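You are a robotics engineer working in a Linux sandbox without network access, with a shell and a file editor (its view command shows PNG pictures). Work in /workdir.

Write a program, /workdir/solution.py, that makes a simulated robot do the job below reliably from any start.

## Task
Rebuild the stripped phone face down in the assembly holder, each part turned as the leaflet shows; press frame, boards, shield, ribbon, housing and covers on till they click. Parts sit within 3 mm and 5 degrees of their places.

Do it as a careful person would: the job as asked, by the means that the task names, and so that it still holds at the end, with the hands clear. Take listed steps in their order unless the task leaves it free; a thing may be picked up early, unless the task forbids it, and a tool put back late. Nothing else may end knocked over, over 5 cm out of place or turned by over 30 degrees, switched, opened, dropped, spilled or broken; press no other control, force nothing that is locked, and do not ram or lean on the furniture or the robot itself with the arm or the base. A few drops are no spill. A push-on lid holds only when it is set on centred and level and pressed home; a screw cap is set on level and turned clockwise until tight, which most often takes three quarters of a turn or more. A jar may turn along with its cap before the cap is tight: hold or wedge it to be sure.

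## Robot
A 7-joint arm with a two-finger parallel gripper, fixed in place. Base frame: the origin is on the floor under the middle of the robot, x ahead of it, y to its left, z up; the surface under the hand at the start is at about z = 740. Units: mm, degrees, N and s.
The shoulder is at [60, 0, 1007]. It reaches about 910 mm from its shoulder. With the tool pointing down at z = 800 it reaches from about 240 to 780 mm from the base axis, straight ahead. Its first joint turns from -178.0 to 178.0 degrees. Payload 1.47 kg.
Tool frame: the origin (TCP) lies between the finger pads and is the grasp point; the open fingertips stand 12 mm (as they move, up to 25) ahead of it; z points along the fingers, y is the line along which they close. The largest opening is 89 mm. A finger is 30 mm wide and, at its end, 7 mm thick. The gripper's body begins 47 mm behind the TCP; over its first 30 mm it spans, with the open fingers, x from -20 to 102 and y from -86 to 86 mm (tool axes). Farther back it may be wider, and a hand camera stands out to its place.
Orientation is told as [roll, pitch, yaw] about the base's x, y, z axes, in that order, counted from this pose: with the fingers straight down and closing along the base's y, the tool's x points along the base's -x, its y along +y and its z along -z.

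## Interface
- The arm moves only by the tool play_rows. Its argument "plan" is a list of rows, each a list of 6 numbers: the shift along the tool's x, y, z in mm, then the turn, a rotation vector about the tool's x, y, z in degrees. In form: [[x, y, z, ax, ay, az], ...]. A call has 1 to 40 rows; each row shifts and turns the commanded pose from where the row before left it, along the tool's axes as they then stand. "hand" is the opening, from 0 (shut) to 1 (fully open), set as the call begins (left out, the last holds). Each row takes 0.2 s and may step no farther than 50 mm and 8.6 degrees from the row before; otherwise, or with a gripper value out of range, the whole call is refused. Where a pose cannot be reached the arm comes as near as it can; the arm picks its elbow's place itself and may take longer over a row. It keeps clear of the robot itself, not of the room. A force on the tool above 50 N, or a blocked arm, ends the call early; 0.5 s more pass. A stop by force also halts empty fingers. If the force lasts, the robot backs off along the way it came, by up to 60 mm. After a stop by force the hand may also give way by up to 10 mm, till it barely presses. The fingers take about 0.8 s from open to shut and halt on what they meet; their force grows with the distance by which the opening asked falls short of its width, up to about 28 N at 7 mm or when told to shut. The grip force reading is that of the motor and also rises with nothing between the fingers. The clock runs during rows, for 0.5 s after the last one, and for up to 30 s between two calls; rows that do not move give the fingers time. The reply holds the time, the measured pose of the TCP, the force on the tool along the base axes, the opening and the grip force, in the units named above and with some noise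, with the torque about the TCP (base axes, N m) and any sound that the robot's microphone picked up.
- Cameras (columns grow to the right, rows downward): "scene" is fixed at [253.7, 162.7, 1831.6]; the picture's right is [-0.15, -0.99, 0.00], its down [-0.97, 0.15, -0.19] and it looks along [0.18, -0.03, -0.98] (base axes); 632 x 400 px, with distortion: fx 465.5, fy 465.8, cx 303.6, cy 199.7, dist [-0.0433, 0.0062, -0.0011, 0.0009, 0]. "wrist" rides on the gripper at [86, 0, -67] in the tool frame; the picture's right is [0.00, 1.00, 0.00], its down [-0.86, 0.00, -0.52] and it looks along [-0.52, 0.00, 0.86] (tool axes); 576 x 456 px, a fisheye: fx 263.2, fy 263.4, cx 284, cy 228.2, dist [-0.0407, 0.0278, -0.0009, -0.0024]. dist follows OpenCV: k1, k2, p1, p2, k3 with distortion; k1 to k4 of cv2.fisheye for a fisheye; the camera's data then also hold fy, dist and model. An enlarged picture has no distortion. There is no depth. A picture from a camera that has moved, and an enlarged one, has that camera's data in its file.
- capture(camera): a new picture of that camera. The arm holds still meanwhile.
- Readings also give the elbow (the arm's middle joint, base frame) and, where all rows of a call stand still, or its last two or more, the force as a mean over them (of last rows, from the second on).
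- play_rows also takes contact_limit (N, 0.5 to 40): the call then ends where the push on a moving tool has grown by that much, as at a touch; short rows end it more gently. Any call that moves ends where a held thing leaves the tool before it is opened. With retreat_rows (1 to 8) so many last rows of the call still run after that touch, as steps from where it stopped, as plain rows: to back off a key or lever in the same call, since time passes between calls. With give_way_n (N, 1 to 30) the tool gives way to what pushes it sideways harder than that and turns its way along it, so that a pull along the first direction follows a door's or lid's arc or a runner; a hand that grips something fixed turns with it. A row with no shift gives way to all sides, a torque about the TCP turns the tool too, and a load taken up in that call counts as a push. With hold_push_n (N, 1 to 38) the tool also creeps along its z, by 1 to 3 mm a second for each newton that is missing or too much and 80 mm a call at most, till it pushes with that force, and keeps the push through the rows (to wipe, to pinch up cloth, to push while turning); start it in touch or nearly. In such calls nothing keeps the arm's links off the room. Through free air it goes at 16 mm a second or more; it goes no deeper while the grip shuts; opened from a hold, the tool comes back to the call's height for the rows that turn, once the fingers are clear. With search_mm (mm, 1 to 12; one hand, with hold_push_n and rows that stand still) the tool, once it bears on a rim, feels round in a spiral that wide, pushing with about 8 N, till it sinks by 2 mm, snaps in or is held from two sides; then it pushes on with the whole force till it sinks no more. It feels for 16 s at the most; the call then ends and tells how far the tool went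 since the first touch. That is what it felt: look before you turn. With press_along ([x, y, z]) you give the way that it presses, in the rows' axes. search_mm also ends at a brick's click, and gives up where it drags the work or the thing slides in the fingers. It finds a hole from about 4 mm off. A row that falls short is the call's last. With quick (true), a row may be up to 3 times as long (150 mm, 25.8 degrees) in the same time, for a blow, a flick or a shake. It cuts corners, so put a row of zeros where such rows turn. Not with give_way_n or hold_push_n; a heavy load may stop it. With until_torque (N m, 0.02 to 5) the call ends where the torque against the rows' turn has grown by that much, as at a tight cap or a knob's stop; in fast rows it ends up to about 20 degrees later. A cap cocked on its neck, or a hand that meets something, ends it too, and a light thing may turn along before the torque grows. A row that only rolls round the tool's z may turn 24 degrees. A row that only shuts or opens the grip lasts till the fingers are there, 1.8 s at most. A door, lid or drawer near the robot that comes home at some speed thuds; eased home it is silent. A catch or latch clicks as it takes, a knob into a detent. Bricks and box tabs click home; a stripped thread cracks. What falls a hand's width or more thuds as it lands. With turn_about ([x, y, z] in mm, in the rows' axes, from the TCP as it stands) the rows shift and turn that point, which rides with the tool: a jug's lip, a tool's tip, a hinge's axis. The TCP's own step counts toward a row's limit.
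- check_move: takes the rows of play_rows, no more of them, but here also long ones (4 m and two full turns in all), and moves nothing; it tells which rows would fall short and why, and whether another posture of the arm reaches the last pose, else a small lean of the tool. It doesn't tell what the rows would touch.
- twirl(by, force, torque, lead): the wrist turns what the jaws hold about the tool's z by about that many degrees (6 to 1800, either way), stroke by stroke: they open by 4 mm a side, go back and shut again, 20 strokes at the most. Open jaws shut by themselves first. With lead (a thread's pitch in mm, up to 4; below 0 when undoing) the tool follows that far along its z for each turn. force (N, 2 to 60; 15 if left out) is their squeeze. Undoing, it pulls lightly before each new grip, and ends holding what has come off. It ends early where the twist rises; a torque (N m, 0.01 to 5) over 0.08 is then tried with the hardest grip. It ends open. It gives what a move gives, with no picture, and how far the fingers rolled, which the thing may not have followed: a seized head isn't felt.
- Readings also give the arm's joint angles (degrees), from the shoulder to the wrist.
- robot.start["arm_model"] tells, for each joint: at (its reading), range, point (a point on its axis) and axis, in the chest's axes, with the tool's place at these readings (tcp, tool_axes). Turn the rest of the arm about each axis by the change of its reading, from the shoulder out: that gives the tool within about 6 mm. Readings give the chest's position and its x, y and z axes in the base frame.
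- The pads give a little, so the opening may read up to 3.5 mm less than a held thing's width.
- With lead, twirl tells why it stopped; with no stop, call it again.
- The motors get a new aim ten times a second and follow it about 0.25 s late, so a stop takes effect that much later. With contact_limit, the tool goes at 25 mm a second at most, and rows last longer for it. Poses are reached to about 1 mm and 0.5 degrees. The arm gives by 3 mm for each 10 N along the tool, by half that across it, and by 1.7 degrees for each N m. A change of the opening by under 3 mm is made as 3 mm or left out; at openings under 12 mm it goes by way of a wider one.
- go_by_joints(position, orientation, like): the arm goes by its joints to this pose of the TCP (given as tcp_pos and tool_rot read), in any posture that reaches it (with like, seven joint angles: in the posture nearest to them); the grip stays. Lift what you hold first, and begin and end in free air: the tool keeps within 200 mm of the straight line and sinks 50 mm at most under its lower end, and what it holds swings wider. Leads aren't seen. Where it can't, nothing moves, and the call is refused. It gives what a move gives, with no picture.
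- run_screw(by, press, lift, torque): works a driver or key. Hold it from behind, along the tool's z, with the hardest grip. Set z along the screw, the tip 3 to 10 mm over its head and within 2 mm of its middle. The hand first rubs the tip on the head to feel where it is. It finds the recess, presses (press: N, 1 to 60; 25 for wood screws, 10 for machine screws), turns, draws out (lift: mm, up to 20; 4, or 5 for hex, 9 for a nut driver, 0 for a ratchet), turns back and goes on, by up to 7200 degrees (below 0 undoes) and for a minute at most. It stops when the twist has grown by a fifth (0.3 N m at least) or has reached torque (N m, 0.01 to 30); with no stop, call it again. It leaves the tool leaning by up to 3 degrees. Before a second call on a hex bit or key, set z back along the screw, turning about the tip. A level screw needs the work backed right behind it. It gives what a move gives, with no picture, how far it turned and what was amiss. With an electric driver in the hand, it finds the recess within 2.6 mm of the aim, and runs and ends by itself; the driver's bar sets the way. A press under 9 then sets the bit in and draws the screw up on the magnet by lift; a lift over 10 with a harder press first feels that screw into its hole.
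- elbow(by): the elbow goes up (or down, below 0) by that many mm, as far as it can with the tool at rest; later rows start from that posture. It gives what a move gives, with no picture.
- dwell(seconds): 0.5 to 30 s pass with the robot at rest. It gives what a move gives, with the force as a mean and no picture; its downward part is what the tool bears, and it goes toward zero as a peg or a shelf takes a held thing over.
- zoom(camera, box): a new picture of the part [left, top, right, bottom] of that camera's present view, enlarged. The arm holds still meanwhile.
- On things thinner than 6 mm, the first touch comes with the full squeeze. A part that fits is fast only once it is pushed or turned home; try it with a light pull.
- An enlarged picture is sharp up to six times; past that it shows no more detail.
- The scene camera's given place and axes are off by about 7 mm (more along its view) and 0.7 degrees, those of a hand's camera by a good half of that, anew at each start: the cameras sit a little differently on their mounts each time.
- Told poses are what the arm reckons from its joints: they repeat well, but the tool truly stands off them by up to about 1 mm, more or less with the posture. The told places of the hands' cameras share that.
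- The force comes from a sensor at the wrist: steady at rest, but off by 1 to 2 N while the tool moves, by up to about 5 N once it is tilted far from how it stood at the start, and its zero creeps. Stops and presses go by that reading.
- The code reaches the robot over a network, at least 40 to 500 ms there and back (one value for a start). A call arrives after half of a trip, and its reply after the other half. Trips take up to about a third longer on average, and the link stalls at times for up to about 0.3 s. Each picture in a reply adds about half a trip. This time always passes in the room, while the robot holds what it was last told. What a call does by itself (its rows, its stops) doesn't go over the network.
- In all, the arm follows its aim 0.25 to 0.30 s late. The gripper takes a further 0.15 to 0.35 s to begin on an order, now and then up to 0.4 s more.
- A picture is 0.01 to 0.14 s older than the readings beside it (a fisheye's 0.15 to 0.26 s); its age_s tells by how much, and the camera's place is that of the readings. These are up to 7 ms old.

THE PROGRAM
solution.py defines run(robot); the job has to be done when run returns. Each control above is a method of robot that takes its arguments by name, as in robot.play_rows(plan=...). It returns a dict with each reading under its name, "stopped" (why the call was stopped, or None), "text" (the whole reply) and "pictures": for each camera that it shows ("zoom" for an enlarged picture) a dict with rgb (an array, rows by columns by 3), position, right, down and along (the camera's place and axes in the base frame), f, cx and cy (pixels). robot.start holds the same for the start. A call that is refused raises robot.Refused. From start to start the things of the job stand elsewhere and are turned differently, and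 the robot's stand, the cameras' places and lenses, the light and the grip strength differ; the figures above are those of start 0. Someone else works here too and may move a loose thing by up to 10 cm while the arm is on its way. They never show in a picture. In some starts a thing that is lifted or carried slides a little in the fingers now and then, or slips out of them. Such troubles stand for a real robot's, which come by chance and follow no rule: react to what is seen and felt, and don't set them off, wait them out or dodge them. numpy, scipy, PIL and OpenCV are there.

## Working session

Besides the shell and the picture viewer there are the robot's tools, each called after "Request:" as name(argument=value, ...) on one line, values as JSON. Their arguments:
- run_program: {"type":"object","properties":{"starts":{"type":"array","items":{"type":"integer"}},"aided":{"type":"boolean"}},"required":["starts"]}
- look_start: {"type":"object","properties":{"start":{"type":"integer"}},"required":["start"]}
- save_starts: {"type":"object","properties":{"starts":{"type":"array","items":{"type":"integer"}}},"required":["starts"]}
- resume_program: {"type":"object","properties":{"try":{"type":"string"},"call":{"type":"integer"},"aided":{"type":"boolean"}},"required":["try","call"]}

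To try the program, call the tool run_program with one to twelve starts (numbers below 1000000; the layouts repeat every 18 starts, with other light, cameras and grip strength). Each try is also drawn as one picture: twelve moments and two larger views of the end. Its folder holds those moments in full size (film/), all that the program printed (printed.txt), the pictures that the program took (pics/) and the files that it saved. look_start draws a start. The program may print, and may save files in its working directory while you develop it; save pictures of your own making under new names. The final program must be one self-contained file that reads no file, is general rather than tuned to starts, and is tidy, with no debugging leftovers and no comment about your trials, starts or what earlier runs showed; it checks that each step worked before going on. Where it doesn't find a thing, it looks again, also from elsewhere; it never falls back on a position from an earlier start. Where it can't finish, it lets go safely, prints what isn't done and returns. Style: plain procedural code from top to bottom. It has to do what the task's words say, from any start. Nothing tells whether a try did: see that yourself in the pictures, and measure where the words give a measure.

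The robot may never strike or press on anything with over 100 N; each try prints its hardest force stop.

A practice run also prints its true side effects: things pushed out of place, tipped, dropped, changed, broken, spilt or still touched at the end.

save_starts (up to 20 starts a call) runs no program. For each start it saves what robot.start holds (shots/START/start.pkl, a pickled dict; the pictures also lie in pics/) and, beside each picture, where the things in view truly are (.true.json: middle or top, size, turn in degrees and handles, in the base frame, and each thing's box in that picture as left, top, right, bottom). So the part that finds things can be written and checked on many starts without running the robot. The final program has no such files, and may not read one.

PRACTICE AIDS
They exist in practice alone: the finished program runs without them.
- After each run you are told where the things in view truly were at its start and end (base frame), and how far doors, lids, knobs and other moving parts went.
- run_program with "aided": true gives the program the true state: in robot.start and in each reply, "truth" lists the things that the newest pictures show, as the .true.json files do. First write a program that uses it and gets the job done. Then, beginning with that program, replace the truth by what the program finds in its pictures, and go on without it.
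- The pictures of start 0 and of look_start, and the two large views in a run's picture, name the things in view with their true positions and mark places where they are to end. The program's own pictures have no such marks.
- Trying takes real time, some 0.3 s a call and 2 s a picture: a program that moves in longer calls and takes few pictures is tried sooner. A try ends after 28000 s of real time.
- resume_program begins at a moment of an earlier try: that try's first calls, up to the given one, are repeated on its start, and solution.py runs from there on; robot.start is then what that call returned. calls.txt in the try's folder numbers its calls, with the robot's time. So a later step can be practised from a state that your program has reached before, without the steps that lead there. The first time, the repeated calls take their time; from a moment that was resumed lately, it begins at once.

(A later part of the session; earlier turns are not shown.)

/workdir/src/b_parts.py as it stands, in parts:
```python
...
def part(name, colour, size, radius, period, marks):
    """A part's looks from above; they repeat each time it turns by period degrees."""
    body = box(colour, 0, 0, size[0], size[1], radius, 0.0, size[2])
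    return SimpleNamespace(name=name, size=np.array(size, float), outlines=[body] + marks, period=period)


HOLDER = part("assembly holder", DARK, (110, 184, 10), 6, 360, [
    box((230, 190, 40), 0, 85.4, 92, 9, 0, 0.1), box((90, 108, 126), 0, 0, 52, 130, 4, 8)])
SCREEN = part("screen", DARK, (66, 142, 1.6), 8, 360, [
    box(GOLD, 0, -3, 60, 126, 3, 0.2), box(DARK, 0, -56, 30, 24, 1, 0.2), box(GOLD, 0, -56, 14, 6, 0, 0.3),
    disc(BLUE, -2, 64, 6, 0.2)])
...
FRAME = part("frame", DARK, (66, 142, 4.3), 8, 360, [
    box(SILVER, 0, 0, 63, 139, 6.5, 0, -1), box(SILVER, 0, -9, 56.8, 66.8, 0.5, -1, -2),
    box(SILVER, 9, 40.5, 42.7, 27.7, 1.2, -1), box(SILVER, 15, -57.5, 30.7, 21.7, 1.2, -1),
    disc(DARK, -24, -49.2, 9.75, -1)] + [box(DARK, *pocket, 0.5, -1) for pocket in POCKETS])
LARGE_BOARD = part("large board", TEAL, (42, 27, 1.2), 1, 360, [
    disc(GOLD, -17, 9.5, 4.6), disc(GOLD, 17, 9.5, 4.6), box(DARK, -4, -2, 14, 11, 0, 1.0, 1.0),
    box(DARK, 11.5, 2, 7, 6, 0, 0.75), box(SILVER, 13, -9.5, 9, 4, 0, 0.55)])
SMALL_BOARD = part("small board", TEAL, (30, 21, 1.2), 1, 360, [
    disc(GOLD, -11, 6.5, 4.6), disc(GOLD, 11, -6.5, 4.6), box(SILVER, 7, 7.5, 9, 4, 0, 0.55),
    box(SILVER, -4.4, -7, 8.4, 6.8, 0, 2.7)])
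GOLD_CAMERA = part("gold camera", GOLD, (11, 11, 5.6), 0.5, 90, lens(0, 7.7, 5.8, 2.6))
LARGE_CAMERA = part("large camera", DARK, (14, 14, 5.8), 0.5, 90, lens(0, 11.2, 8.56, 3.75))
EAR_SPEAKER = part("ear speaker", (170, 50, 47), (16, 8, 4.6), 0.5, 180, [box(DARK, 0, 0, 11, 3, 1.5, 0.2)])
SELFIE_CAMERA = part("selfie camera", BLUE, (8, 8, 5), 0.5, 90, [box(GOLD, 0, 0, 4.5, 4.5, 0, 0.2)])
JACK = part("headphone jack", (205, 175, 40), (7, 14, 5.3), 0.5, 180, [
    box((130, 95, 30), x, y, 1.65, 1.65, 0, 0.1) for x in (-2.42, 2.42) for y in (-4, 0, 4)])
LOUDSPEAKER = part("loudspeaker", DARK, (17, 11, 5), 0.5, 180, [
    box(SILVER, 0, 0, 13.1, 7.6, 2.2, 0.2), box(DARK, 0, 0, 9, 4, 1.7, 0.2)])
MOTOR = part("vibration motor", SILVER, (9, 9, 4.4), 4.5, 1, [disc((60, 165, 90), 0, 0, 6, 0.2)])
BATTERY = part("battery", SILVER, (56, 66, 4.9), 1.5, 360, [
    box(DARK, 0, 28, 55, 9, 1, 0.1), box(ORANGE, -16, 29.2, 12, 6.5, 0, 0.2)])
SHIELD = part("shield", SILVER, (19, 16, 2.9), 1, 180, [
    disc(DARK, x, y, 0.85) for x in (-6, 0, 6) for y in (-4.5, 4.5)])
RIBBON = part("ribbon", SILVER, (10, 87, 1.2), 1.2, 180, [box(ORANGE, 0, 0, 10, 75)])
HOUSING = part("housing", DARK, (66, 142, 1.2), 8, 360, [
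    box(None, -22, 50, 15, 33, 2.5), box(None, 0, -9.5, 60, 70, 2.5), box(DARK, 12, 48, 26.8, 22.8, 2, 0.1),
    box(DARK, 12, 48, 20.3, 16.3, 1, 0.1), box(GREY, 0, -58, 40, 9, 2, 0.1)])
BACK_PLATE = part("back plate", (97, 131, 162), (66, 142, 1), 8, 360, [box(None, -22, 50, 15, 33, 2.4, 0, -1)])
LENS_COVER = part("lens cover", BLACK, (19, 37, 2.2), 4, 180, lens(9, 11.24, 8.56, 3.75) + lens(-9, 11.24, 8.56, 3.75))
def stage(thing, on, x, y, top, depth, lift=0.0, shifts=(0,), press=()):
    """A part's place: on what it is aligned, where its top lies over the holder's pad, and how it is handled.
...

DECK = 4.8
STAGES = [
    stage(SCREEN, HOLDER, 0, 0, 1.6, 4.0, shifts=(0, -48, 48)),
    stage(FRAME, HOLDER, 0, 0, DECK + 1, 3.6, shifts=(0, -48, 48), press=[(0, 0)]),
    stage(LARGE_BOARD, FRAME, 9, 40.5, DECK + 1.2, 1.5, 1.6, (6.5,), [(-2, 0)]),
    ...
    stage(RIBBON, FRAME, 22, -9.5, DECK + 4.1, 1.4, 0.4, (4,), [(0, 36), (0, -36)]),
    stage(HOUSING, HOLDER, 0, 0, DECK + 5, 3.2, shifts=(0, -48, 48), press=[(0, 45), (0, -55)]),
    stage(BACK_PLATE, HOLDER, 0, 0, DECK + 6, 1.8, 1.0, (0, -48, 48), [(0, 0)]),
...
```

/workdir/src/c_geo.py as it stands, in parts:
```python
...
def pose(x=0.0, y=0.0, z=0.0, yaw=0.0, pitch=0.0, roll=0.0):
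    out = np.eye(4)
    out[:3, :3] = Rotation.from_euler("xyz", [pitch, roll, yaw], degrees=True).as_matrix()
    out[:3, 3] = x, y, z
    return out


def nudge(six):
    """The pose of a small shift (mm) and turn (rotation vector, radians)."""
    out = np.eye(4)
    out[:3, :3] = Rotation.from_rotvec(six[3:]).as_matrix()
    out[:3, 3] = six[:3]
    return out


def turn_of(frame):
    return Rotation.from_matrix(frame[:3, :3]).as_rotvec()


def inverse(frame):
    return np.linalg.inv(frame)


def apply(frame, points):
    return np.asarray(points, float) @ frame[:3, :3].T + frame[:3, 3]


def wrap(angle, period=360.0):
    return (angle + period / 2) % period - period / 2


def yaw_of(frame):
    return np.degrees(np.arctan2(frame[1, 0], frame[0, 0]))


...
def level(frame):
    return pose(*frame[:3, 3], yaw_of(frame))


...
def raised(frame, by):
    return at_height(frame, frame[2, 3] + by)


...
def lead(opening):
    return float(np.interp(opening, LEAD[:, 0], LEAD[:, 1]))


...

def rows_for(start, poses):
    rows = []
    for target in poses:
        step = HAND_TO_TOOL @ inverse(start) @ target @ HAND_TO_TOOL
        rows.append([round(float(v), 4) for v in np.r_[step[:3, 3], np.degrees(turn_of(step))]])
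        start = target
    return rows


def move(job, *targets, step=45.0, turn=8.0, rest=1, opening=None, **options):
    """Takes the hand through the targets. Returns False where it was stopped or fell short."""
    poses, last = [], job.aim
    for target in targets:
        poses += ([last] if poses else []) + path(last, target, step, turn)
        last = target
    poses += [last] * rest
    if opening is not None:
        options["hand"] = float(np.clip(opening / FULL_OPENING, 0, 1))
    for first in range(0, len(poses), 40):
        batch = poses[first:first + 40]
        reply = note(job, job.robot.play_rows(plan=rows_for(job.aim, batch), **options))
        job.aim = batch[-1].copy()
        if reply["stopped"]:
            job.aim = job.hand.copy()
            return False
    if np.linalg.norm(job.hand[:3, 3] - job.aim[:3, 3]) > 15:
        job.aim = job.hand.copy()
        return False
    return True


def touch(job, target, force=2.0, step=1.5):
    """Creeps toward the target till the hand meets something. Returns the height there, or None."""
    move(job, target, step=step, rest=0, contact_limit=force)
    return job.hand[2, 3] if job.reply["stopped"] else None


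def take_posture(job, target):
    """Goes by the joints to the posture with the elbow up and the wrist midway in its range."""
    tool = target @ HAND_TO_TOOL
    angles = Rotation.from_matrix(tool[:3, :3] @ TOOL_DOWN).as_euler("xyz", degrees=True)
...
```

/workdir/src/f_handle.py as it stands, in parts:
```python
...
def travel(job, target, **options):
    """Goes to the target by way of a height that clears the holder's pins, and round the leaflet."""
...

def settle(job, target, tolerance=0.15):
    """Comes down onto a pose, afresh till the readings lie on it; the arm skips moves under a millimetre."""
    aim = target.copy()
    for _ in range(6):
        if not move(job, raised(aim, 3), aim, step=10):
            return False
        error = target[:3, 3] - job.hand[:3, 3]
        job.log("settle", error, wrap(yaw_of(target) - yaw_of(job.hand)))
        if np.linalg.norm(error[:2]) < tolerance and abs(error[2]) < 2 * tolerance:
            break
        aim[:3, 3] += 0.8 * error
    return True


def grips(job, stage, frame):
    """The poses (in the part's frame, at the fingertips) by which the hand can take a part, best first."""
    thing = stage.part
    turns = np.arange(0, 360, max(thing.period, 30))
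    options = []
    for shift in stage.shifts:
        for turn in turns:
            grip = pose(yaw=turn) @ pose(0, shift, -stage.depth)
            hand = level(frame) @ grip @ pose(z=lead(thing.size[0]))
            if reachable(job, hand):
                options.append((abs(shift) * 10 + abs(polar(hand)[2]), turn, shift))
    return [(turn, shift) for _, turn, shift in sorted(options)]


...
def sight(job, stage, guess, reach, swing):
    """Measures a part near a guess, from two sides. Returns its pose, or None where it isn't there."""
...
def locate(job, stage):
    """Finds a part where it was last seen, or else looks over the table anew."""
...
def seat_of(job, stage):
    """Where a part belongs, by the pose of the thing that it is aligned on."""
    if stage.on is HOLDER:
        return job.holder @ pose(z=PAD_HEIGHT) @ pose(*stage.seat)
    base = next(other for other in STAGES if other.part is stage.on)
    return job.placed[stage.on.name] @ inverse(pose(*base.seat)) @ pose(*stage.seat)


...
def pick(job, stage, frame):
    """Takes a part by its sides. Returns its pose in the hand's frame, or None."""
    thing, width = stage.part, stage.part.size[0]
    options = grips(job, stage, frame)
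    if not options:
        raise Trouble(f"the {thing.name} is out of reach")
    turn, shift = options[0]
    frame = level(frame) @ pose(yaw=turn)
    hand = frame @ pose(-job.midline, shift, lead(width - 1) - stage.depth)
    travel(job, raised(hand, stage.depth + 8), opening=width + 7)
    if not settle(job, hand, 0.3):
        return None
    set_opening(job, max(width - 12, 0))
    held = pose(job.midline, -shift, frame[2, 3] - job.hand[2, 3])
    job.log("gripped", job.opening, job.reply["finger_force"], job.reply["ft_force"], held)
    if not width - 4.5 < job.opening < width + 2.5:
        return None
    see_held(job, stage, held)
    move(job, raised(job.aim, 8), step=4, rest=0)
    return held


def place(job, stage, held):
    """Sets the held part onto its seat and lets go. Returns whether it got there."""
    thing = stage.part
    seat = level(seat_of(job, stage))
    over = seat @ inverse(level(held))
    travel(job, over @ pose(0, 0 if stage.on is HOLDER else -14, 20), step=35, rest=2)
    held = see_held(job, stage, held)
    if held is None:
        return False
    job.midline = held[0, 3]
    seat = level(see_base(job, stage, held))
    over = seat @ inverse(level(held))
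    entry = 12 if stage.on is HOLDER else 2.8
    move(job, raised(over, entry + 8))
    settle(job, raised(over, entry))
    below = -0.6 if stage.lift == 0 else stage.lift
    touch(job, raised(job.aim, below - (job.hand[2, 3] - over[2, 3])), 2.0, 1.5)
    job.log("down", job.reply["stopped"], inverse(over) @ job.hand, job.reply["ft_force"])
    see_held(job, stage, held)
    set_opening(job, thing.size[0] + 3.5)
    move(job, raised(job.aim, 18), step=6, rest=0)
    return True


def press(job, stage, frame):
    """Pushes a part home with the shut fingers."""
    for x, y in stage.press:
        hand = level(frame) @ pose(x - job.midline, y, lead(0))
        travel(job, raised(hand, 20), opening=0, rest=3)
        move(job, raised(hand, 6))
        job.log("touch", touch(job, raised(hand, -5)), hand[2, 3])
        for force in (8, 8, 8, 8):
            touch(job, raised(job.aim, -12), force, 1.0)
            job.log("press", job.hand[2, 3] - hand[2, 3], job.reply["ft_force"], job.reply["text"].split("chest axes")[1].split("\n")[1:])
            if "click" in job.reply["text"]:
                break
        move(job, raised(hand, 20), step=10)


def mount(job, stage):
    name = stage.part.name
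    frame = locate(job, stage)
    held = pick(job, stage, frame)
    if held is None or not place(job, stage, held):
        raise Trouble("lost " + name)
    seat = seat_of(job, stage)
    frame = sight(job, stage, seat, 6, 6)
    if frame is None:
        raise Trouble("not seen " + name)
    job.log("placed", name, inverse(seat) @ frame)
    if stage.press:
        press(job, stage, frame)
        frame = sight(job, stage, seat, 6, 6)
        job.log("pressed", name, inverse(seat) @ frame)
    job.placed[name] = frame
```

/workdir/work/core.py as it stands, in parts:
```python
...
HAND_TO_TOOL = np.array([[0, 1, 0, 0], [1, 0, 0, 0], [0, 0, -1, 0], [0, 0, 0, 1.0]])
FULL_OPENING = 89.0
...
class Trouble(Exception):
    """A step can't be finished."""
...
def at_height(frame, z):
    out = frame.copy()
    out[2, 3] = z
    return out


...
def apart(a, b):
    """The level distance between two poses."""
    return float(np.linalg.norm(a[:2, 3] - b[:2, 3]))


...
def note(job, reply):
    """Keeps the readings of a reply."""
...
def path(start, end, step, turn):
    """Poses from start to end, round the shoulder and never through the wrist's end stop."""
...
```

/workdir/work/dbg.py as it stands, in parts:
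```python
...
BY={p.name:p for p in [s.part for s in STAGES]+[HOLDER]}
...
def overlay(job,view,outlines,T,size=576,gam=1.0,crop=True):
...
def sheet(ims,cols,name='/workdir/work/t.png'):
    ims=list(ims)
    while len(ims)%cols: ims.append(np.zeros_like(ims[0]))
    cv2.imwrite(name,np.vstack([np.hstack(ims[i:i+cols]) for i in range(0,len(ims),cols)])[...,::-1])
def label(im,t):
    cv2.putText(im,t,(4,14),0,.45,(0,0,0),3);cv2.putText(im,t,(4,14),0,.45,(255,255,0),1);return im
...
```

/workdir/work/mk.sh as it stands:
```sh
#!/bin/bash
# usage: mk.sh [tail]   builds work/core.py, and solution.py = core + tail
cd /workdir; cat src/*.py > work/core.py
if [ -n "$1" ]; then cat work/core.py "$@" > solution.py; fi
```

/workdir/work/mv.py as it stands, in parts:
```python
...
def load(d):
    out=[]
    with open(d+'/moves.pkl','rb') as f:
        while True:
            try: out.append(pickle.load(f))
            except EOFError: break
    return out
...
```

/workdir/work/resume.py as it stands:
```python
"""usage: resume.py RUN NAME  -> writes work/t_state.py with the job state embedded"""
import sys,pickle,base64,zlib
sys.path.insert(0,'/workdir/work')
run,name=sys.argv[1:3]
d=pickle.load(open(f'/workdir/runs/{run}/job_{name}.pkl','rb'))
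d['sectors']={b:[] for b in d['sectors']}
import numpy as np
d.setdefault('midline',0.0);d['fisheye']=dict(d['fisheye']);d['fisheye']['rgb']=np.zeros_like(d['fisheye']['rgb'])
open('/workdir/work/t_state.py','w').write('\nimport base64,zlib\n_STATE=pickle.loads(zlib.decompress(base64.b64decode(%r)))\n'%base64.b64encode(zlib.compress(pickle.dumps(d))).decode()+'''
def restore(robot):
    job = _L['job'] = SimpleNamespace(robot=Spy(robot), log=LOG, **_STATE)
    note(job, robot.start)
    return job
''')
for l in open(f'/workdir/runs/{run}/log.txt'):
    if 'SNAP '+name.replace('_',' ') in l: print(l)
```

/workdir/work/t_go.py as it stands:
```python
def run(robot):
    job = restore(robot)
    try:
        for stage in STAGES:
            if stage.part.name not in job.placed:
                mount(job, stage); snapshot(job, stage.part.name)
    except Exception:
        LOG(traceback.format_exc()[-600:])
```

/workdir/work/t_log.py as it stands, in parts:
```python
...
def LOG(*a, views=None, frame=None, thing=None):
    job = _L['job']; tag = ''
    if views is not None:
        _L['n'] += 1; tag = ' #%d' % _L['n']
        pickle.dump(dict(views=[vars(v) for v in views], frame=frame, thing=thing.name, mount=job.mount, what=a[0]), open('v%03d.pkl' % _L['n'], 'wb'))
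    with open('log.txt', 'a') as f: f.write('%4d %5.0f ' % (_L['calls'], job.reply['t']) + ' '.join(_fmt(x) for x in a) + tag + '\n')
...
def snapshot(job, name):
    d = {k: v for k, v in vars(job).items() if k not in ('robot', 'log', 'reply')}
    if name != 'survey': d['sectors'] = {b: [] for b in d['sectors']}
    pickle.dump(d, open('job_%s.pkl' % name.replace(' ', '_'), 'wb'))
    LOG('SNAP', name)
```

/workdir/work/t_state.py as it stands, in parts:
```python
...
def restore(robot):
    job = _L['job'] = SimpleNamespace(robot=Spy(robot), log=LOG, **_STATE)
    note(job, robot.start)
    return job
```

```bash
cd /workdir && cat > work/t_dead.py <<'EOF'
def run(robot):
    job = restore(robot)
    out = {}
    R = job.robot
    def rec(k, v=0): out.setdefault(k, []).append((v, job.reply['tcp_pos'], job.reply['tool_rot'], job.reply['t']))
    def rows(p, **kw): note(job, R.play_rows(plan=p, **kw))
    def home(yaw): note(job, R.go_by_joints(position=[497.0, 76.0, 840.0], orientation=[0, 0, yaw], like=[10, 10, 0, 100, 0, 60, 10]))
    home(150.0); rec('F')
    for i in range(25):
        rows([[0, 0.2, 0, 0, 0, 0]]); rec('F', 0.2 * (i + 1))
    rows([[0, 0, -30, 0, 0, 0]]); home(180.0)
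    rng = np.random.default_rng(0)
    cur = 0; rec('N', 76)
    for i in range(150):
        d = round(rng.uniform(.3, 4.5), 1) * (1 if i % 10 < 5 else -1); cur += d
        rows([[0, -d, 0, 0, 0, 0]]); rec('N', cur + 76)
    pickle.dump(out, open('dead.pkl', 'wb'))
EOF
work/mk.sh work/t_log.py work/t_state.py work/t_dead.py; python3 -c "import solution"
```

```text
(no output)
```

Request:
resume_program(try="012_start0", call=35)

```text
start 0: the program ran to its end; ended at 256 s after 178 calls; force stops 0; side effects: none; picture: runs/018_start0/film.png
truly, at the start (base frame, mm): copper backed screen middle [428.0, 358.0, 754.0], turned -92.0 degrees; large camera module middle [623.0, 205.0, 756.0], turned -105.0 degrees; gold camera module middle [611.0, 162.0, 756.0], turned -105.0 degrees; blue selfie camera middle [378.0, 92.0, 743.0], turned 2.0 degrees; red ear speaker middle [571.0, 173.0, 755.0], turned -105.0 degrees; round vibration motor middle [542.0, 227.0, 755.0], turned -105.0 degrees; black loudspeaker middle [502.0, 238.0, 756.0], turned -105.0 degrees; yellow headphone jack middle [530.0, 184.0, 756.0], turned -105.0 degrees; white pouch battery middle [360.0, -98.0, 755.0], turned -71.0 degrees; pocketed middle frame middle [431.0, 458.0, 756.0], turned -92.0 degrees; large teal circuit board middle [487.0, -35.0, 754.0], turned -71.0 degrees; small teal port board middle [440.0, -51.0, 755.0], turned -71.0 degrees; silver shield can middle [490.0, 195.0, 754.0], turned -105.0 degrees; orange ribbon link middle [481.0, -84.0, 753.0], turned -71.0 degrees; black inner housing middle [516.0, -210.0, 752.0], turned -89.0 degrees; steel blue back plate middle [517.0, -310.0, 754.0], turned -89.0 degrees
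truly, at the end (base frame, mm): copper backed screen middle [428.0, 358.0, 754.0], turned -92.0 degrees; large camera module middle [623.0, 205.0, 756.0], turned -105.0 degrees; gold camera module middle [611.0, 162.0, 756.0], turned -105.0 degrees; red ear speaker middle [571.0, 173.0, 755.0], turned -105.0 degrees; round vibration motor middle [542.0, 227.0, 755.0], turned -105.0 degrees; black loudspeaker middle [502.0, 238.0, 756.0], turned -105.0 degrees; yellow headphone jack middle [530.0, 184.0, 756.0], turned -105.0 degrees; white pouch battery middle [360.0, -98.0, 755.0], turned -71.0 degrees; pocketed middle frame middle [431.0, 458.0, 756.0], turned -92.0 degrees; large teal circuit board middle [487.0, -35.0, 754.0], turned -71.0 degrees; small teal port board middle [440.0, -51.0, 755.0], turned -71.0 degrees; silver shield can middle [490.0, 195.0, 754.0], turned -105.0 degrees; orange ribbon link middle [481.0, -84.0, 753.0], turned -71.0 degrees; black inner housing middle [516.0, -210.0, 752.0], turned -89.0 degrees; steel blue back plate middle [517.0, -310.0, 754.0], turned -89.0 degrees; twin lens cover middle [451.0, 229.0, 755.0], turned -105.0 degrees
```

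```bash
cd /workdir && python3 - <<'EOF'
import sys;sys.path.insert(0,'work')
from dbg import *
o=pickle.load(open('runs/018_start0/dead.pkl','rb'))
print([x[1] for x in o['F']])
a=np.array([x[0] for x in o['N']]);H=np.array([x[1] for x in o['N']]);h=H[:,1]
print(H[:,0].std(),H[:,2].std(),(h-a).mean(),(h-a).std())
want=a[1:]-h[:-1];got=h[1:]-h[:-1]
same=np.arange(150)%5>0
k=np.argsort(abs(want))
print(' '.join('%.1f:%.1f'%(abs(want[j]),got[j]*np.sign(want[j])) for j in k if same[j]))
print(h[:40]-76)
EOF
```

```text
[[496.8, 76.4, 840.1], [497.1, 75.5, 840.0], [497.1, 75.6, 840.0], [497.1, 75.6, 840.0], [497.1, 75.6, 840.0], [497.1, 75.6, 840.0], [497.1, 75.6, 840.0], [496.7, 74.4, 840.1], [495.6, 74.7, 839.9], [495.6, 74.6, 839.9], [495.6, 74.6, 839.9], [495.6, 74.6, 839.9], [495.7, 73.7, 840.1], [495.7, 73.8, 840.1], [495.7, 73.8, 840.1], [495.7, 73.8, 840.1], [495.7, 73.8, 840.1], [495.8, 72.7, 840.1], [495.7, 72.8, 840.1], [495.7, 72.8, 840.1], [495.7, 72.8, 840.1], [495.7, 72.8, 840.1], [494.5, 71.8, 840.1], [494.5, 71.9, 840.1], [494.5, 71.9, 840.1], [494.5, 71.9, 840.1]]
0.3320714973030387 0.15420938992617794 0.010596026490065717 0.2870614577298959
0.1:-0.2 0.1:0.1 0.1:-0.2 0.2:-0.2 0.4:-0.1 0.4:0.9 0.5:0.0 0.5:-0.1 0.5:-0.1 0.6:0.6 0.6:0.0 0.6:0.9 0.6:0.0 0.7:1.2 0.7:1.1 0.7:0.8 0.8:1.0 0.8:0.8 1.0:1.2 1.0:1.1 1.1:1.2 1.1:0.9 1.1:1.4 1.3:1.0 1.3:1.2 1.4:1.8 1.4:1.2 1.4:1.3 1.4:0.9 1.4:1.6 1.4:1.7 1.5:1.2 1.6:1.8 1.6:1.7 1.7:1.3 1.7:2.1 1.8:2.0 1.8:1.9 1.8:1.8 1.8:2.0 1.9:1.8 1.9:2.3 2.0:2.2 2.0:2.1 2.0:2.3 2.1:2.5 2.1:2.1 2.1:2.1 2.2:2.5 2.3:2.0 2.3:2.5 2.3:2.2 2.4:2.3 2.4:2.5 2.5:3.2 2.5:2.6 2.5:2.5 2.5:1.9 2.5:2.2 2.6:2.3 2.6:2.4 2.6:2.6 2.6:2.0 2.7:3.2 2.7:2.5 2.7:2.7 2.7:2.4 2.8:3.2 2.8:2.6 2.8:2.5 3.0:3.2 3.0:3.5 3.1:3.0 3.1:3.3 3.2:3.4 3.2:3.3 3.3:3.2 3.3:3.1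 3.4:2.9 3.5:3.5 3.5:4.0 3.5:3.7 3.6:3.6 3.6:3.4 3.6:3.6 3.7:3.9 3.7:3.7 3.7:3.7 3.7:3.6 3.7:3.7 3.8:3.2 3.9:4.3 3.9:3.7 3.9:3.5 3.9:3.7 3.9:3.7 4.0:4.1 4.0:4.3 4.0:4.0 4.0:4.3 4.1:4.2 4.1:3.8 4.1:3.9 4.1:3.8 4.2:4.1 4.2:4.5 4.3:4.6 4.3:4.1 4.3:4.0 4.3:4.2 4.4:4.3 4.4:4.3 4.4:4.5 4.5:4.2 4.5:4.5 4.5:4.6 4.6:4.6 4.6:4.5 4.7:4.8 4.8:4.9
[ -0.1   3.4   4.5   5.4   5.3   8.9   4.9   2.3  -1.1  -3.6  -7.8  -4.3  -4.5   0.1  -0.1   3.6   2.4  -1.3  -3.3  -5.8  -7.7  -7.5  -6.3  -3.1   0.1   2.    1.   -3.9  -7.9 -11.9 -15.1 -11.7  -9.2
  -8.2  -4.9  -2.7  -4.   -6.5 -10.8 -14.5]
```

```bash
cd /workdir && python3 - <<'EOF'
p='src/c_geo.py';s=open(p).read()
a=s.index("def rows_for");b=s.index("def touch(")
s=s[:a]+'''def rows_for(start, poses):
    """The rows that lead through the poses, in the tenths that the arm takes, and where each ends."""
    rows, ends = [], [start]
    for target in poses:
        step = HAND_TO_TOOL @ inverse(ends[-1]) @ target @ HAND_TO_TOOL
        shift, turn = step[:3, 3].round(1), np.degrees(turn_of(step)).round(1)
        rows.append(np.r_[shift, turn].tolist())
        ends.append(ends[-1] @ HAND_TO_TOOL @ nudge(np.r_[shift, np.radians(turn)]) @ HAND_TO_TOOL)
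    return rows, ends


def stopping_point(job, ends):
    """Where along the rows the commanded pose was left by a stop."""
    points = [a @ nudge(share * np.r_[(inverse(a) @ b)[:3, 3], turn_of(inverse(a) @ b)])
              for a, b in zip(ends, ends[1:]) for share in np.linspace(0, 1, 11)]
    nearest = min(points, key=lambda point: np.linalg.norm(point[:3] - job.hand[:3]))
    return nearest if "row's line" in job.reply["stopped"] else job.hand.copy()


def move(job, *targets, step=45.0, turn=8.0, rest=1, opening=None, **options):
    """Takes the hand through the targets. Returns False where it was stopped or fell short."""
    poses, last = [], job.aim
    for target in targets:
        poses += ([last] if poses else []) + path(last, target, step, turn)
        last = target
    poses += [last] * rest
    if opening is not None:
        options["hand"] = float(np.clip(opening / FULL_OPENING, 0, 1))
    for first in range(0, len(poses), 40):
        rows, ends = rows_for(job.aim, poses[first:first + 40])
        if note(job, job.robot.play_rows(plan=rows, **options))["stopped"]:
            job.aim = stopping_point(job, ends)
            return False
        job.aim = ends[-1]
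    if np.linalg.norm(job.hand[:3, 3] - job.aim[:3, 3]) > 15:
        job.aim = job.hand.copy()
        return False
    return True


'''+s[b:]
open(p,'w').write(s)
p='src/f_handle.py';s=open(p).read()
a=s.index("def settle");b=s.index("def grips(")
s=s[:a]+'''def settle(job, target, point, tolerance):
    """Brings a point that rides with the hand onto its place, to a tolerance in x, y, z and yaw.

    The arm halts up to half a millimetre off and skips smaller steps, so it goes out and back
    along each axis that is off till the readings agree.
    """
    for attempt in range(24):
        error = np.r_[apply(target, point) - apply(job.hand, point), wrap(yaw_of(target) - yaw_of(job.hand))]
        off = np.abs(error) > np.array(tolerance) * (1 + attempt / 20)
        if not off.any():
            break
        x, y, z, yaw = np.r_[job.aim[:3, 3], yaw_of(job.aim)] + off * error * np.where(np.abs(error) > 0.8, 1, 0.25)
        dx, dy, dz, turn = off * (2.2 + attempt * 0.37 % 0.9) * np.array([(-1) ** attempt, (-1) ** attempt, 1, 0.5])
        tilt = inverse(level(target)) @ target
        if not move(job, pose(x + dx, y + dy, z + dz, yaw + turn) @ tilt, pose(x, y, z, yaw) @ tilt, rest=0):
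            return False
    job.log("settle", attempt, error)
    return True


'''+s[b:]
open(p,'w').write(s)
EOF
cat > work/t_dead.py <<'EOF'
def run(robot):
  job = restore(robot)
  try:
    pad = raised(level(job.holder), 8)
    pt = np.array([0, 0, -24.])
    for k in range(10):
        t = pad @ pose(-20 + 4.3 * k, 40 - 9.1 * k, 50, (k - 5) * 12)
        move(job, raised(t, 20), t)
        settle(job, t, pt, (.12, .12, 9, .15))
        touch(job, raised(job.aim, -4))
        LOG('after', apply(raised(t, -4), pt) - apply(job.hand, pt), wrap(yaw_of(t) - yaw_of(job.hand)))
    for depth in (4, 3, 2.5, 2, 1.6, 1.2, 0.8, 0.4):
        t = pad @ pose(1.2, 0, lead(52) - depth)
        move(job, raised(t, 12), opening=57, rest=3)
        move(job, t, step=6)
        settle(job, t, pt, (9, 9, .12, 9))
        z = job.hand[2, 3]
        move(job, rest=6, opening=42)
        LOG('grip', depth, job.opening, job.reply['finger_force'], job.reply['ft_force'], job.hand[2, 3] - z)
        move(job, rest=4, opening=57)
  except Exception:
    LOG(traceback.format_exc()[-600:])
EOF
work/mk.sh work/t_log.py work/t_state.py work/t_dead.py; python3 -c "import solution"
```

```text
(no output)
```

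Request:
resume_program(try="012_start0", call=35)

```text
start 0: the program ran to its end; ended at 275 s after 125 calls; force stops 0; side effects: none; picture: runs/019_start0/film.png
truly, at the start (base frame, mm): copper backed screen middle [428.0, 358.0, 754.0], turned -92.0 degrees; large camera module middle [623.0, 205.0, 756.0], turned -105.0 degrees; gold camera module middle [611.0, 162.0, 756.0], turned -105.0 degrees; blue selfie camera middle [378.0, 92.0, 743.0], turned 2.0 degrees; red ear speaker middle [571.0, 173.0, 755.0], turned -105.0 degrees; round vibration motor middle [542.0, 227.0, 755.0], turned -105.0 degrees; black loudspeaker middle [502.0, 238.0, 756.0], turned -105.0 degrees; yellow headphone jack middle [530.0, 184.0, 756.0], turned -105.0 degrees; white pouch battery middle [360.0, -98.0, 755.0], turned -71.0 degrees; pocketed middle frame middle [431.0, 458.0, 756.0], turned -92.0 degrees; large teal circuit board middle [487.0, -35.0, 754.0], turned -71.0 degrees; small teal port board middle [440.0, -51.0, 755.0], turned -71.0 degrees; silver shield can middle [490.0, 195.0, 754.0], turned -105.0 degrees; orange ribbon link middle [481.0, -84.0, 753.0], turned -71.0 degrees; black inner housing middle [516.0, -210.0, 752.0], turned -89.0 degrees; steel blue back plate middle [517.0, -310.0, 754.0], turned -89.0 degrees
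truly, at the end (base frame, mm): copper backed screen middle [428.0, 358.0, 754.0], turned -92.0 degrees; large camera module middle [623.0, 205.0, 756.0], turned -105.0 degrees; gold camera module middle [611.0, 162.0, 756.0], turned -105.0 degrees; red ear speaker middle [571.0, 173.0, 755.0], turned -105.0 degrees; round vibration motor middle [542.0, 227.0, 755.0], turned -105.0 degrees; black loudspeaker middle [502.0, 238.0, 756.0], turned -105.0 degrees; yellow headphone jack middle [530.0, 184.0, 756.0], turned -105.0 degrees; white pouch battery middle [360.0, -98.0, 755.0], turned -71.0 degrees; pocketed middle frame middle [431.0, 458.0, 756.0], turned -92.0 degrees; large teal circuit board middle [487.0, -35.0, 754.0], turned -71.0 degrees; small teal port board middle [440.0, -51.0, 755.0], turned -71.0 degrees; silver shield can middle [490.0, 195.0, 754.0], turned -105.0 degrees; orange ribbon link middle [481.0, -84.0, 753.0], turned -71.0 degrees; black inner housing middle [516.0, -210.0, 752.0], turned -89.0 degrees; steel blue back plate middle [517.0, -310.0, 754.0], turned -89.0 degrees; twin lens cover middle [451.0, 229.0, 755.0], turned -105.0 degrees
```

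```bash
cd /workdir; cat runs/019_start0/log.txt | cut -c1-200
```

```text
  13    83 settle 12 [-0.12 -0.11 -0.3   0.01]
  14    85 after [ 0.18 -0.01 -0.3 ] 0.01
  24   100 settle 9 [ 0.08  0.11  0.4  -0.09]
  25   102 after [ 0.08  0.21 -0.2 ] -0.09
  32   113 settle 6 [-0.03  0.02 -0.1   0.01]
  33   115 after [ 0.2 -0.1  0.1] 0.01
  37   121 settle 3 [ 0.09 -0.09  0.1   0.11]
  38   124 after [ 0.19 -0.19 -0.4 ] 0.01
  42   130 settle 3 [-0.02  0.01  0.4  -0.09]
  43   132 after [-0.32 -0.09  0.2 ] -0.09
  45   135 settle 1 [ 0.06  0.09 -0.   -0.09]
  46   137 after [ 0.06  0.19 -0.5 ] -0.09
  49   142 settle 2 [-0.12  0.02 -0.1   0.11]
  50   144 after [-0.12 -0.08 -0.1 ] 0.11
  58   156 settle 7 [-0.03 -0.01  0.4   0.01]
  59   159 after [-0.03 -0.21 -0.  ] 0.01
  65   168 settle 5 [ 0.04 -0.12 -0.1   0.01]
  66   170 after [ 0.34 -0.02 -0.  ] 0.01
  73   181 settle 6 [-0.01  0.15 -0.1  -0.09]
  74   183 after [-0.21  0.15 -0.2 ] -0.09
  79   192 settle 3 [-0.34 -0.22 -0.07  0.01]
  80   195 grip 4 52.10 26.70 [0.5, -2.8, 0.3] 0.40
  83   200 settle 0 [ 0.15 -0.48 -0.07  0.01]
  84   203 grip 3 52.10 27.80 [1.1, -1.7, 0.3] 0.20
  89   211 settle 2 [ 0.15 -0.02 -0.07 -0.09]
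  90   214 grip 2.50 52.10 28.10 [-0.7, -1.4, 0.3] -0.10
  95   222 settle 2 [ 0.05  0.14 -0.07 -0.09]
  96   224 grip 2 51.40 26.80 [0.6, 0.6, 0.6] 0.00
 100   231 settle 1 [ 0.1  -0.12  0.03 -0.09]
 101   234 grip 1.60 51.40 27.00 [1.4, -1.2, 0.3] 0.20
 105   240 settle 1 [-0.1   0.18  0.03 -0.09]
 106   243 grip 1.20 51.10 24.30 [-2.5, -1.6, 3.3] 0.20
 115   257 settle 6 [-0.05  0.38  0.03 -0.09]
 116   259 grip 0.80 50.80 23.80 [-0.4, 0.0, 0.7] 0.30
 123   270 settle 4 [ 0.3   0.28 -0.07 -0.09]
 124   270 TEXT ['stopped in row 3: the held thing left the tool; the commanded pose is now the measured one']
 124   273 grip 0.40 41.60 0.60 [0.5, -1.4, 0.8] 1.80
```

```bash
cd /workdir && python3 - <<'EOF'
p='src/f_handle.py';s=open(p).read()
a=s.index("def settle");b=s.index("def grips(")
s=s[:a]+'''def settle(job, target, point, tolerance):
    """Brings a point that rides with the hand onto its place, to a tolerance in x, y, z and yaw.

    The arm halts up to half a millimetre off and skips smaller steps, so it goes out and back
    along each axis that is off, and comes down afresh, till the readings agree.
    """
    tilt = inverse(level(target)) @ target
    for attempt in range(24):
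        error = np.r_[apply(target, point) - apply(job.hand, point), wrap(yaw_of(target) - yaw_of(job.hand))]
        off = np.abs(error) > np.array(tolerance) * (1 + attempt / 20)
        if not off.any():
            break
        x, y, z, yaw = np.r_[job.aim[:3, 3], yaw_of(job.aim)] + off * error * np.where(np.abs(error) > 0.8, 1, 0.25)
        swing = 2.2 + attempt * 0.37 % 0.9
        dx, dy, _, turn = off * swing * (-1) ** attempt
        stops = [pose(x + dx, y + dy, z + swing, yaw + turn / 2), pose(x, y, z + swing, yaw), pose(x, y, z, yaw)]
        if not move(job, *[stop @ tilt for stop in stops], rest=0):
            return False
    job.log("settle", attempt, error)
    return True


'''+s[b:]
s=s.replace("""    if not settle(job, hand, 0.3):
        return None
""","""    if not (move(job, hand, step=6, rest=0) and settle(job, hand, (0, 0, -lead(width)), (9, 9, 0.25, 9))):
        return None
""")
s=s.replace("""    move(job, raised(over, entry + 8))
    settle(job, raised(over, entry))
""","""    move(job, raised(over, entry + 8), raised(over, entry), rest=0)
    slack = 0.3 if stage.on is HOLDER else 0.15
    settle(job, raised(over, entry), held[:3, 3], (slack, slack, 9, 12 / thing.size[1]))
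""")
s=s.replace("""    touch(job, raised(job.aim, below - (job.hand[2, 3] - over[2, 3])), 2.0, 1.5)
    job.log("down", job.reply["stopped"], inverse(over) @ job.hand, job.reply["ft_force"])
""","""    touch(job, at_height(job.aim, over[2, 3] + below), 2.0, 1.5)
    job.log("down", bool(job.reply["stopped"]), inverse(seat) @ job.hand @ held, job.reply["ft_force"])
""")
s=s.replace("""job.log("press", job.hand[2, 3] - hand[2, 3], job.reply["ft_force"], job.reply["text"].split("chest axes")[1].split("\\n")[1:])""","""job.log("press", job.hand[2, 3] - hand[2, 3], job.reply["ft_force"])""")
open(p,'w').write(s)
p='src/b_parts.py';s=open(p).read()
s=s.replace("stage(SCREEN, HOLDER, 0, 0, 1.6, 4.0,","stage(SCREEN, HOLDER, 0, 0, 1.6, 5.0,")
s=s.replace("DECK + 1, 3.6, shifts","DECK + 1, 6.0, shifts")
s=s.replace("DECK + 5, 3.2, shifts","DECK + 5, 4.0, shifts")
open(p,'w').write(s)
EOF
work/mk.sh work/t_log.py work/t_state.py work/t_go.py; python3 -c "import solution"
```

```text
(no output)
```

Request:
resume_program(try="012_start0", call=35)

```text
start 0: the program ran to its end; ended at 215 s after 73 calls; force stops 0; side effects: ph logic is still touched; picture: runs/020_start0/film.png
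truly, at the start (base frame, mm): copper backed screen middle [428.0, 358.0, 754.0], turned -92.0 degrees; large camera module middle [623.0, 205.0, 756.0], turned -105.0 degrees; gold camera module middle [611.0, 162.0, 756.0], turned -105.0 degrees; blue selfie camera middle [378.0, 92.0, 743.0], turned 2.0 degrees; red ear speaker middle [571.0, 173.0, 755.0], turned -105.0 degrees; round vibration motor middle [542.0, 227.0, 755.0], turned -105.0 degrees; black loudspeaker middle [502.0, 238.0, 756.0], turned -105.0 degrees; yellow headphone jack middle [530.0, 184.0, 756.0], turned -105.0 degrees; white pouch battery middle [360.0, -98.0, 755.0], turned -71.0 degrees; pocketed middle frame middle [431.0, 458.0, 756.0], turned -92.0 degrees; large teal circuit board middle [487.0, -35.0, 754.0], turned -71.0 degrees; small teal port board middle [440.0, -51.0, 755.0], turned -71.0 degrees; silver shield can middle [490.0, 195.0, 754.0], turned -105.0 degrees; orange ribbon link middle [481.0, -84.0, 753.0], turned -71.0 degrees; black inner housing middle [516.0, -210.0, 752.0], turned -89.0 degrees; steel blue back plate middle [517.0, -310.0, 754.0], turned -89.0 degrees
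truly, at the end (base frame, mm): copper backed screen middle [497.0, 75.0, 759.0], turned -90.0 degrees; large camera module middle [623.0, 205.0, 756.0], turned -105.0 degrees; gold camera module middle [611.0, 162.0, 756.0], turned -105.0 degrees; blue selfie camera middle [378.0, 92.0, 743.0], turned 2.0 degrees; red ear speaker middle [571.0, 173.0, 755.0], turned -105.0 degrees; black loudspeaker middle [502.0, 238.0, 756.0], turned -105.0 degrees; white pouch battery middle [360.0, -98.0, 755.0], turned -71.0 degrees; pocketed middle frame middle [497.0, 75.0, 764.0], turned -90.0 degrees; large teal circuit board middle [488.0, -34.0, 754.0], turned -71.0 degrees; small teal port board middle [440.0, -51.0, 755.0], turned -71.0 degrees; silver shield can middle [490.0, 195.0, 754.0], turned -105.0 degrees; orange ribbon link middle [481.0, -84.0, 753.0], turned -71.0 degrees; black inner housing middle [516.0, -210.0, 752.0], turned -89.0 degrees; steel blue back plate middle [517.0, -310.0, 754.0], turned -89.0 degrees; twin lens cover middle [451.0, 229.0, 755.0], turned -105.0 degrees; circuit rest middle [418.0, -78.0, 746.0], turned -71.0 degrees
```

```bash
cd /workdir; grep -v ' spot ' runs/020_start0/log.txt | cut -c1-200
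```

```text
   4    70 sight screen 0.85 (427.73 359.25 754.63 | -91.61 | 0.1 0.1) #1
   9    81 settle 3 [-0.74 -0.12 -0.11  0.19]
  10    83 gripped 66.10 28.10 [-0.1, -0.3, 1.1] (0.00 0.00 -15.77 | 0.00 | 0.0 0.0)
  11    83 held screen 0.38 0.99 (-1.03 -0.23 -15.91 | -0.07 | -0.1 0.1) #2
  14    90 held screen 0.37 0.97 (-1.13 -0.28 -15.56 | -0.09 | -0.2 0.0) #3
  15    90 base assembly holder 0.90 (0.18 -0.10 -0.38 | 0.02 | -0.1 -0.1) #4
  17    94 settle 1 [ 0.08 -0.09  0.28  0.02]
  18    98 down True (0.01 0.04 0.62 | -0.02 | 0.0 0.0) [0.4, -0.5, 0.4]
  19    98 held screen 0.33 0.92 (-1.32 -0.19 -15.38 | -0.06 | -0.1 0.0) #5
  25   112 sight screen 0.77 (496.69 76.37 759.95 | -89.93 | 0.3 0.2) #6
  25   112 placed screen (0.04 -0.23 0.35 | 0.06 | 0.2 0.2)
  25   112 SNAP screen
  29   122 sight frame 0.77 (430.51 459.35 757.60 | -91.64 | 0.2 0.2) #7
  32   130 settle 1 [-0.53 -0.51  0.07 -0.24]
  33   132 gripped 66.10 27.80 [0.0, -0.7, 0.6] (-1.13 0.00 -14.40 | 0.00 | 0.0 0.0)
  34   132 held frame 0.32 0.84 (-1.06 -0.46 -14.48 | -0.01 | 0.1 0.5) #8
  37   139 held frame 0.20 0.83 (-1.19 -0.36 -14.04 | -0.00 | 0.1 0.4) #9
  38   139 base assembly holder 0.86 (-0.03 -0.01 -0.22 | -0.00 | -0.1 -0.0) #10
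  39   142 settle 0 [0.16 0.11 0.32 0.01]
  40   145 down True (0.01 0.34 2.38 | -0.01 | 0.1 0.6) [0.0, -0.4, 0.5]
  41   145 held frame 0.21 0.83 (-1.35 -0.67 -14.38 | 0.00 | 0.2 0.4) #11
  47   159 sight frame 0.81 (496.83 76.27 765.45 | -90.02 | 0.2 -0.0) #12
  47   159 placed frame (0.14 -0.08 1.65 | -0.02 | 0.0 -0.1)
  50   166 touch 786.90 790.05
  51   169 press -3.25 [-0.1, -0.2, 1.5]
  52   171 press -3.25 [-0.1, -0.4, 1.6]
  53   173 press -3.25 [-0.1, -0.5, 1.7]
  54   175 press -3.25 [-0.1, -0.8, 1.9]
  59   186 sight frame 0.86 (496.91 76.44 765.30 | -90.04 | -0.0 -0.0) #13
  59   186 pressed frame (-0.03 0.01 1.50 | -0.05 | -0.2 -0.1)
  59   186 SNAP frame
  63   195 sight large board 0.99 (487.36 -33.96 754.58 | -71.18 | 0.2 0.2) #14
  72   213 settle 7 [ 0.27  0.26 -0.24  0.32]
  73   215 gripped 30.10 0.60 [0.3, -1.3, 3.8] (-1.19 -6.50 -25.12 | 0.00 | 0.0 0.0)
  73   215 Traceback (most recent call last):
  File "solution.py", line 1054, in run
    mount(job, stage); snapshot(job, stage.part.name)
    ~~~~~^^^^^^^^^^^^
  File "solution.py", line 985, in mount
    raise Trouble("lost " + name)
<run_path>.Trouble: lost large board
```

```bash
cd /workdir && head -3 runs/020_start0/calls.txt; grep -n ' 18[0-9]\.' runs/020_start0/calls.txt; tail -2 runs/020_start0/calls.txt; cat > work/sv.py <<'EOF'
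"""usage: sv.py RUN n1 n2 ... : overlays of logged views"""
import sys;sys.path.insert(0,'/workdir/work')
from dbg import *
run=sys.argv[1];ims=[];size=420
for a in sys.argv[2:]:
    if a.startswith('s='): size=int(a[2:]);continue
    raw=a.endswith('r');a=a.rstrip('r')
    d=pickle.load(open(glob.glob(f'/workdir/runs/{run}*/v{int(a):03d}.pkl')[0],'rb'));job=SimpleNamespace(mount=d['mount'])
    for v in d['views']:
        ims.append(label(overlay(job,SimpleNamespace(**v),BY[d['thing']].outlines,None if raw else d['frame'],size,crop=False),f"#{a} {d['what']} {d['thing']}"))
sheet(ims,min(len(ims),max(1,1300//size)))
EOF
python3 work/sv.py 020 s=620 13r 14r
```

```text
1 3.8 s go_by_joints
2 5.9 s play_rows
3 6.2 s zoom
91:91 181.4 s play_rows
92:92 181.8 s zoom
93:93 185.9 s play_rows
94:94 186.2 s zoom
107 212.6 s play_rows
108 215.0 s play_rows
```

View /workdir/work/t.png

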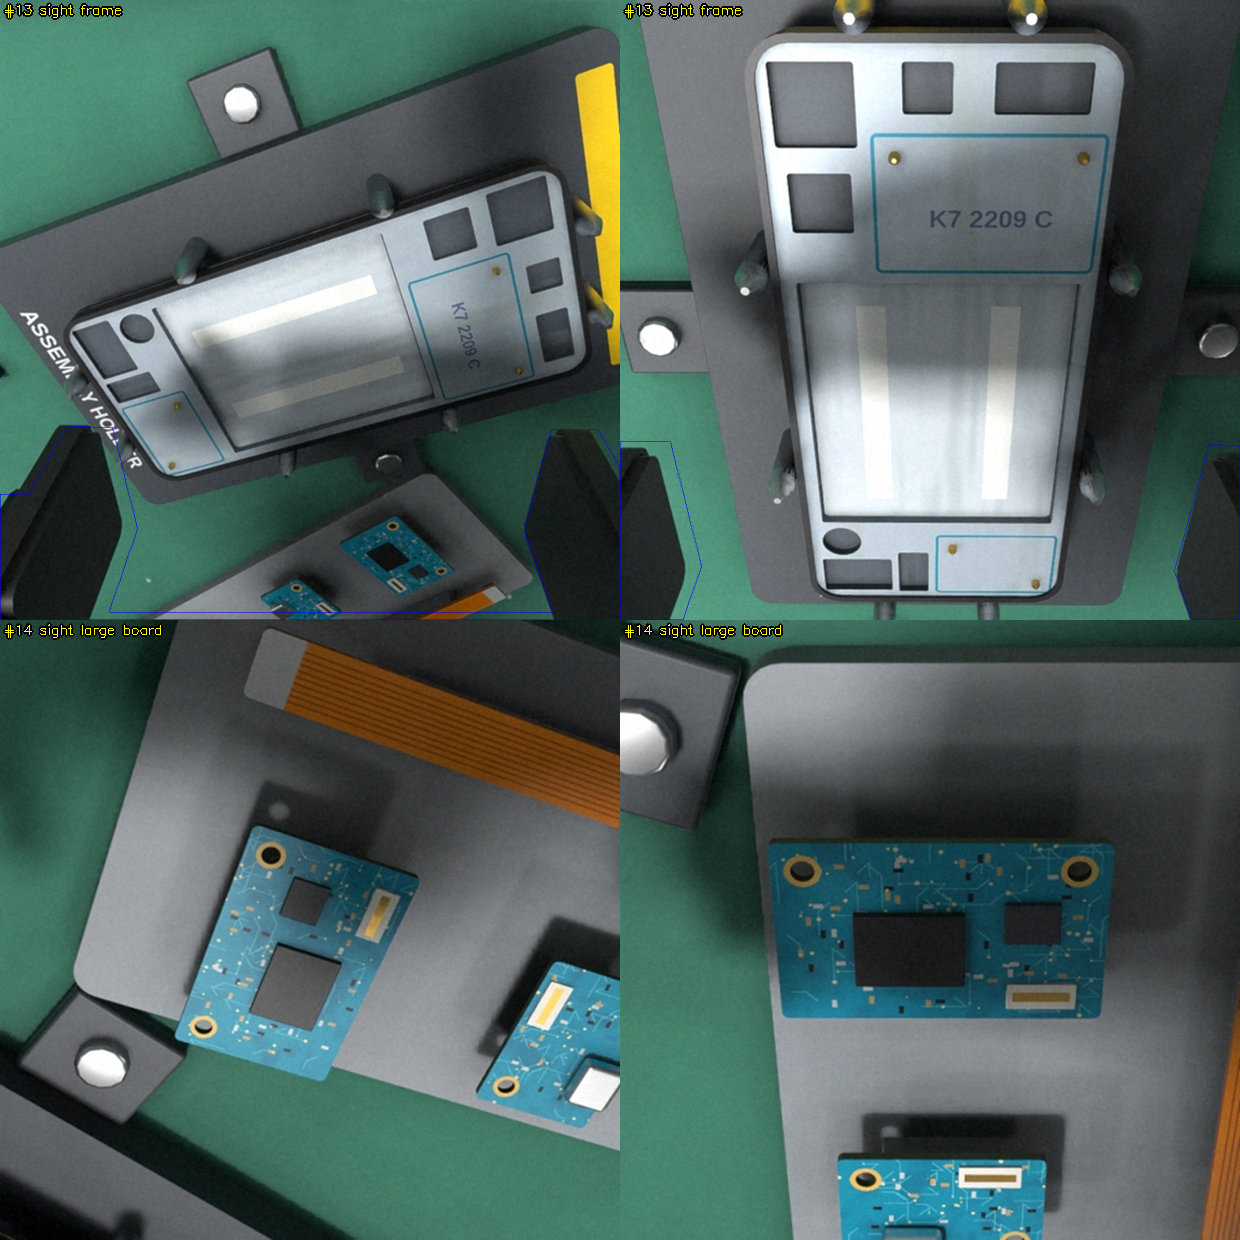

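```bash
cd /workdir && python3 - <<'EOF'
p='src/f_handle.py';s=open(p).read()
a=s.index("def press(");
s=s[:a]+'''def press(job, stage, frame):
    """Pushes a part home with the shut fingers."""
    for x, y in stage.press:
        hand = level(frame) @ pose(x - job.midline, y, lead(0))
        travel(job, raised(hand, 20), opening=0, rest=3)
        move(job, raised(hand, 6))
        job.log("touch", touch(job, raised(hand, -6)) - hand[2, 3])
        for force in (6, 10, 15, 20, 26, 34):
            touch(job, raised(job.aim, -16), force, 1.0)
            job.log("press", force, job.hand[2, 3] - hand[2, 3], job.reply["ft_force"])
            if "click" in job.reply["text"]:
                break
        move(job, raised(hand, 20), step=10)


def mount(job, stage):
    name = stage.part.name
    for attempt in range(4):
        frame = locate(job, stage)
        seat = seat_of(job, stage)
        if apart(frame, seat) < 3:
            break
        held = pick(job, stage, frame)
        if held is None:
            move(job, raised(job.aim, 2), rest=4, opening=stage.part.size[0] + 7)
            stage.depth += 0.8
            continue
        if place(job, stage, held):
            job.guesses[name] = [seat]
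    else:
        raise Trouble("lost " + name)
    job.log("placed", name, inverse(seat) @ frame)
    if stage.press:
        press(job, stage, frame)
        frame = sight(job, stage, seat, 6, 6)
        job.log("pressed", name, inverse(seat) @ frame)
    job.placed[name] = frame
'''
s=s.replace("""    below = -0.6 if stage.lift == 0 else stage.lift
""","""    below = -2
""")
s=s.replace("entry = 12 if stage.on is HOLDER else 2.8","entry = 12 if stage.on is HOLDER else 6")
open(p,'w').write(s)
p='src/b_parts.py';s=open(p).read()
a=s.index("DECK = 4.8")
s=s[:a]+'''DECK = 5.2
STAGES = [
    stage(SCREEN, HOLDER, 0, 0, 1.6, 5.0, shifts=(0, -48, 48)),
    stage(FRAME, HOLDER, 0, 0, DECK + 1, 6.0, shifts=(0, -48, 48), press=[(0, 0)]),
    stage(LARGE_BOARD, FRAME, 9, 40.5, DECK + 1.2, 2.6, 1.6, (6.5,), [(-2, 0)]),
    stage(SMALL_BOARD, FRAME, 15, -57.5, DECK + 1.2, 2.6, 1.6, (0,), [(0, 0)]),
    stage(GOLD_CAMERA, FRAME, -22, 41, DECK + 3.6, 2.8, 1.0, (6,)),
    stage(LARGE_CAMERA, FRAME, -22, 59, DECK + 3.8, 2.8, 1.0, (-4.5,)),
    stage(EAR_SPEAKER, FRAME, 18, 62, DECK + 2.6, 2.4, 1.4, (-7,)),
    stage(SELFIE_CAMERA, FRAME, -2, 62, DECK + 3.0, 2.4, 1.4, (-7,)),
    stage(MOTOR, FRAME, -24, -49.2, DECK + 2.6, 2.4, 0.9),
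    stage(LOUDSPEAKER, FRAME, -20.5, -61.5, DECK + 3.0, 2.4, 1.4, (6.5,)),
    stage(JACK, FRAME, -6, -60.5, DECK + 3.3, 2.4, 1.5, (5.5,)),
    stage(BATTERY, FRAME, 0, -9, DECK + 2.9, 3.5, 1.0, (5,)),
    stage(SHIELD, LARGE_BOARD, 5, 38.5, DECK + 4.1, 2.6, 0.4, (2.5,), [(0, 0)]),
    stage(RIBBON, FRAME, 22, -9.5, DECK + 4.1, 2.6, 0.4, (4,), [(0, 36), (0, -36)]),
    stage(HOUSING, HOLDER, 0, 0, DECK + 5, 4.5, shifts=(0, -48, 48), press=[(0, 45), (0, -55)]),
    stage(BACK_PLATE, HOLDER, 0, 0, DECK + 6, 4.0, 1.0, (0, -48, 48), [(0, 0)]),
    stage(LENS_COVER, BACK_PLATE, -22, 50, DECK + 8.2, 2.6, 0.0, (0,), [(0, 0)]),
]
'''
open(p,'w').write(s)
EOF
cat > work/t_go.py <<'EOF'
def run(robot):
    job = restore(robot)
    try:
        for name in REDO:
            job.guesses[name] = [job.placed.pop(name)]
        for stage in STAGES:
            if stage.part.name not in job.placed:
                mount(job, stage); snapshot(job, stage.part.name)
    except Exception:
        LOG(traceback.format_exc()[-600:])
EOF
python3 work/resume.py 020_start0 frame; echo "REDO=['frame']" >> work/t_state.py; work/mk.sh work/t_log.py work/t_state.py work/t_go.py; python3 -c "import solution"
```

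```text
  59   186 SNAP frame
```

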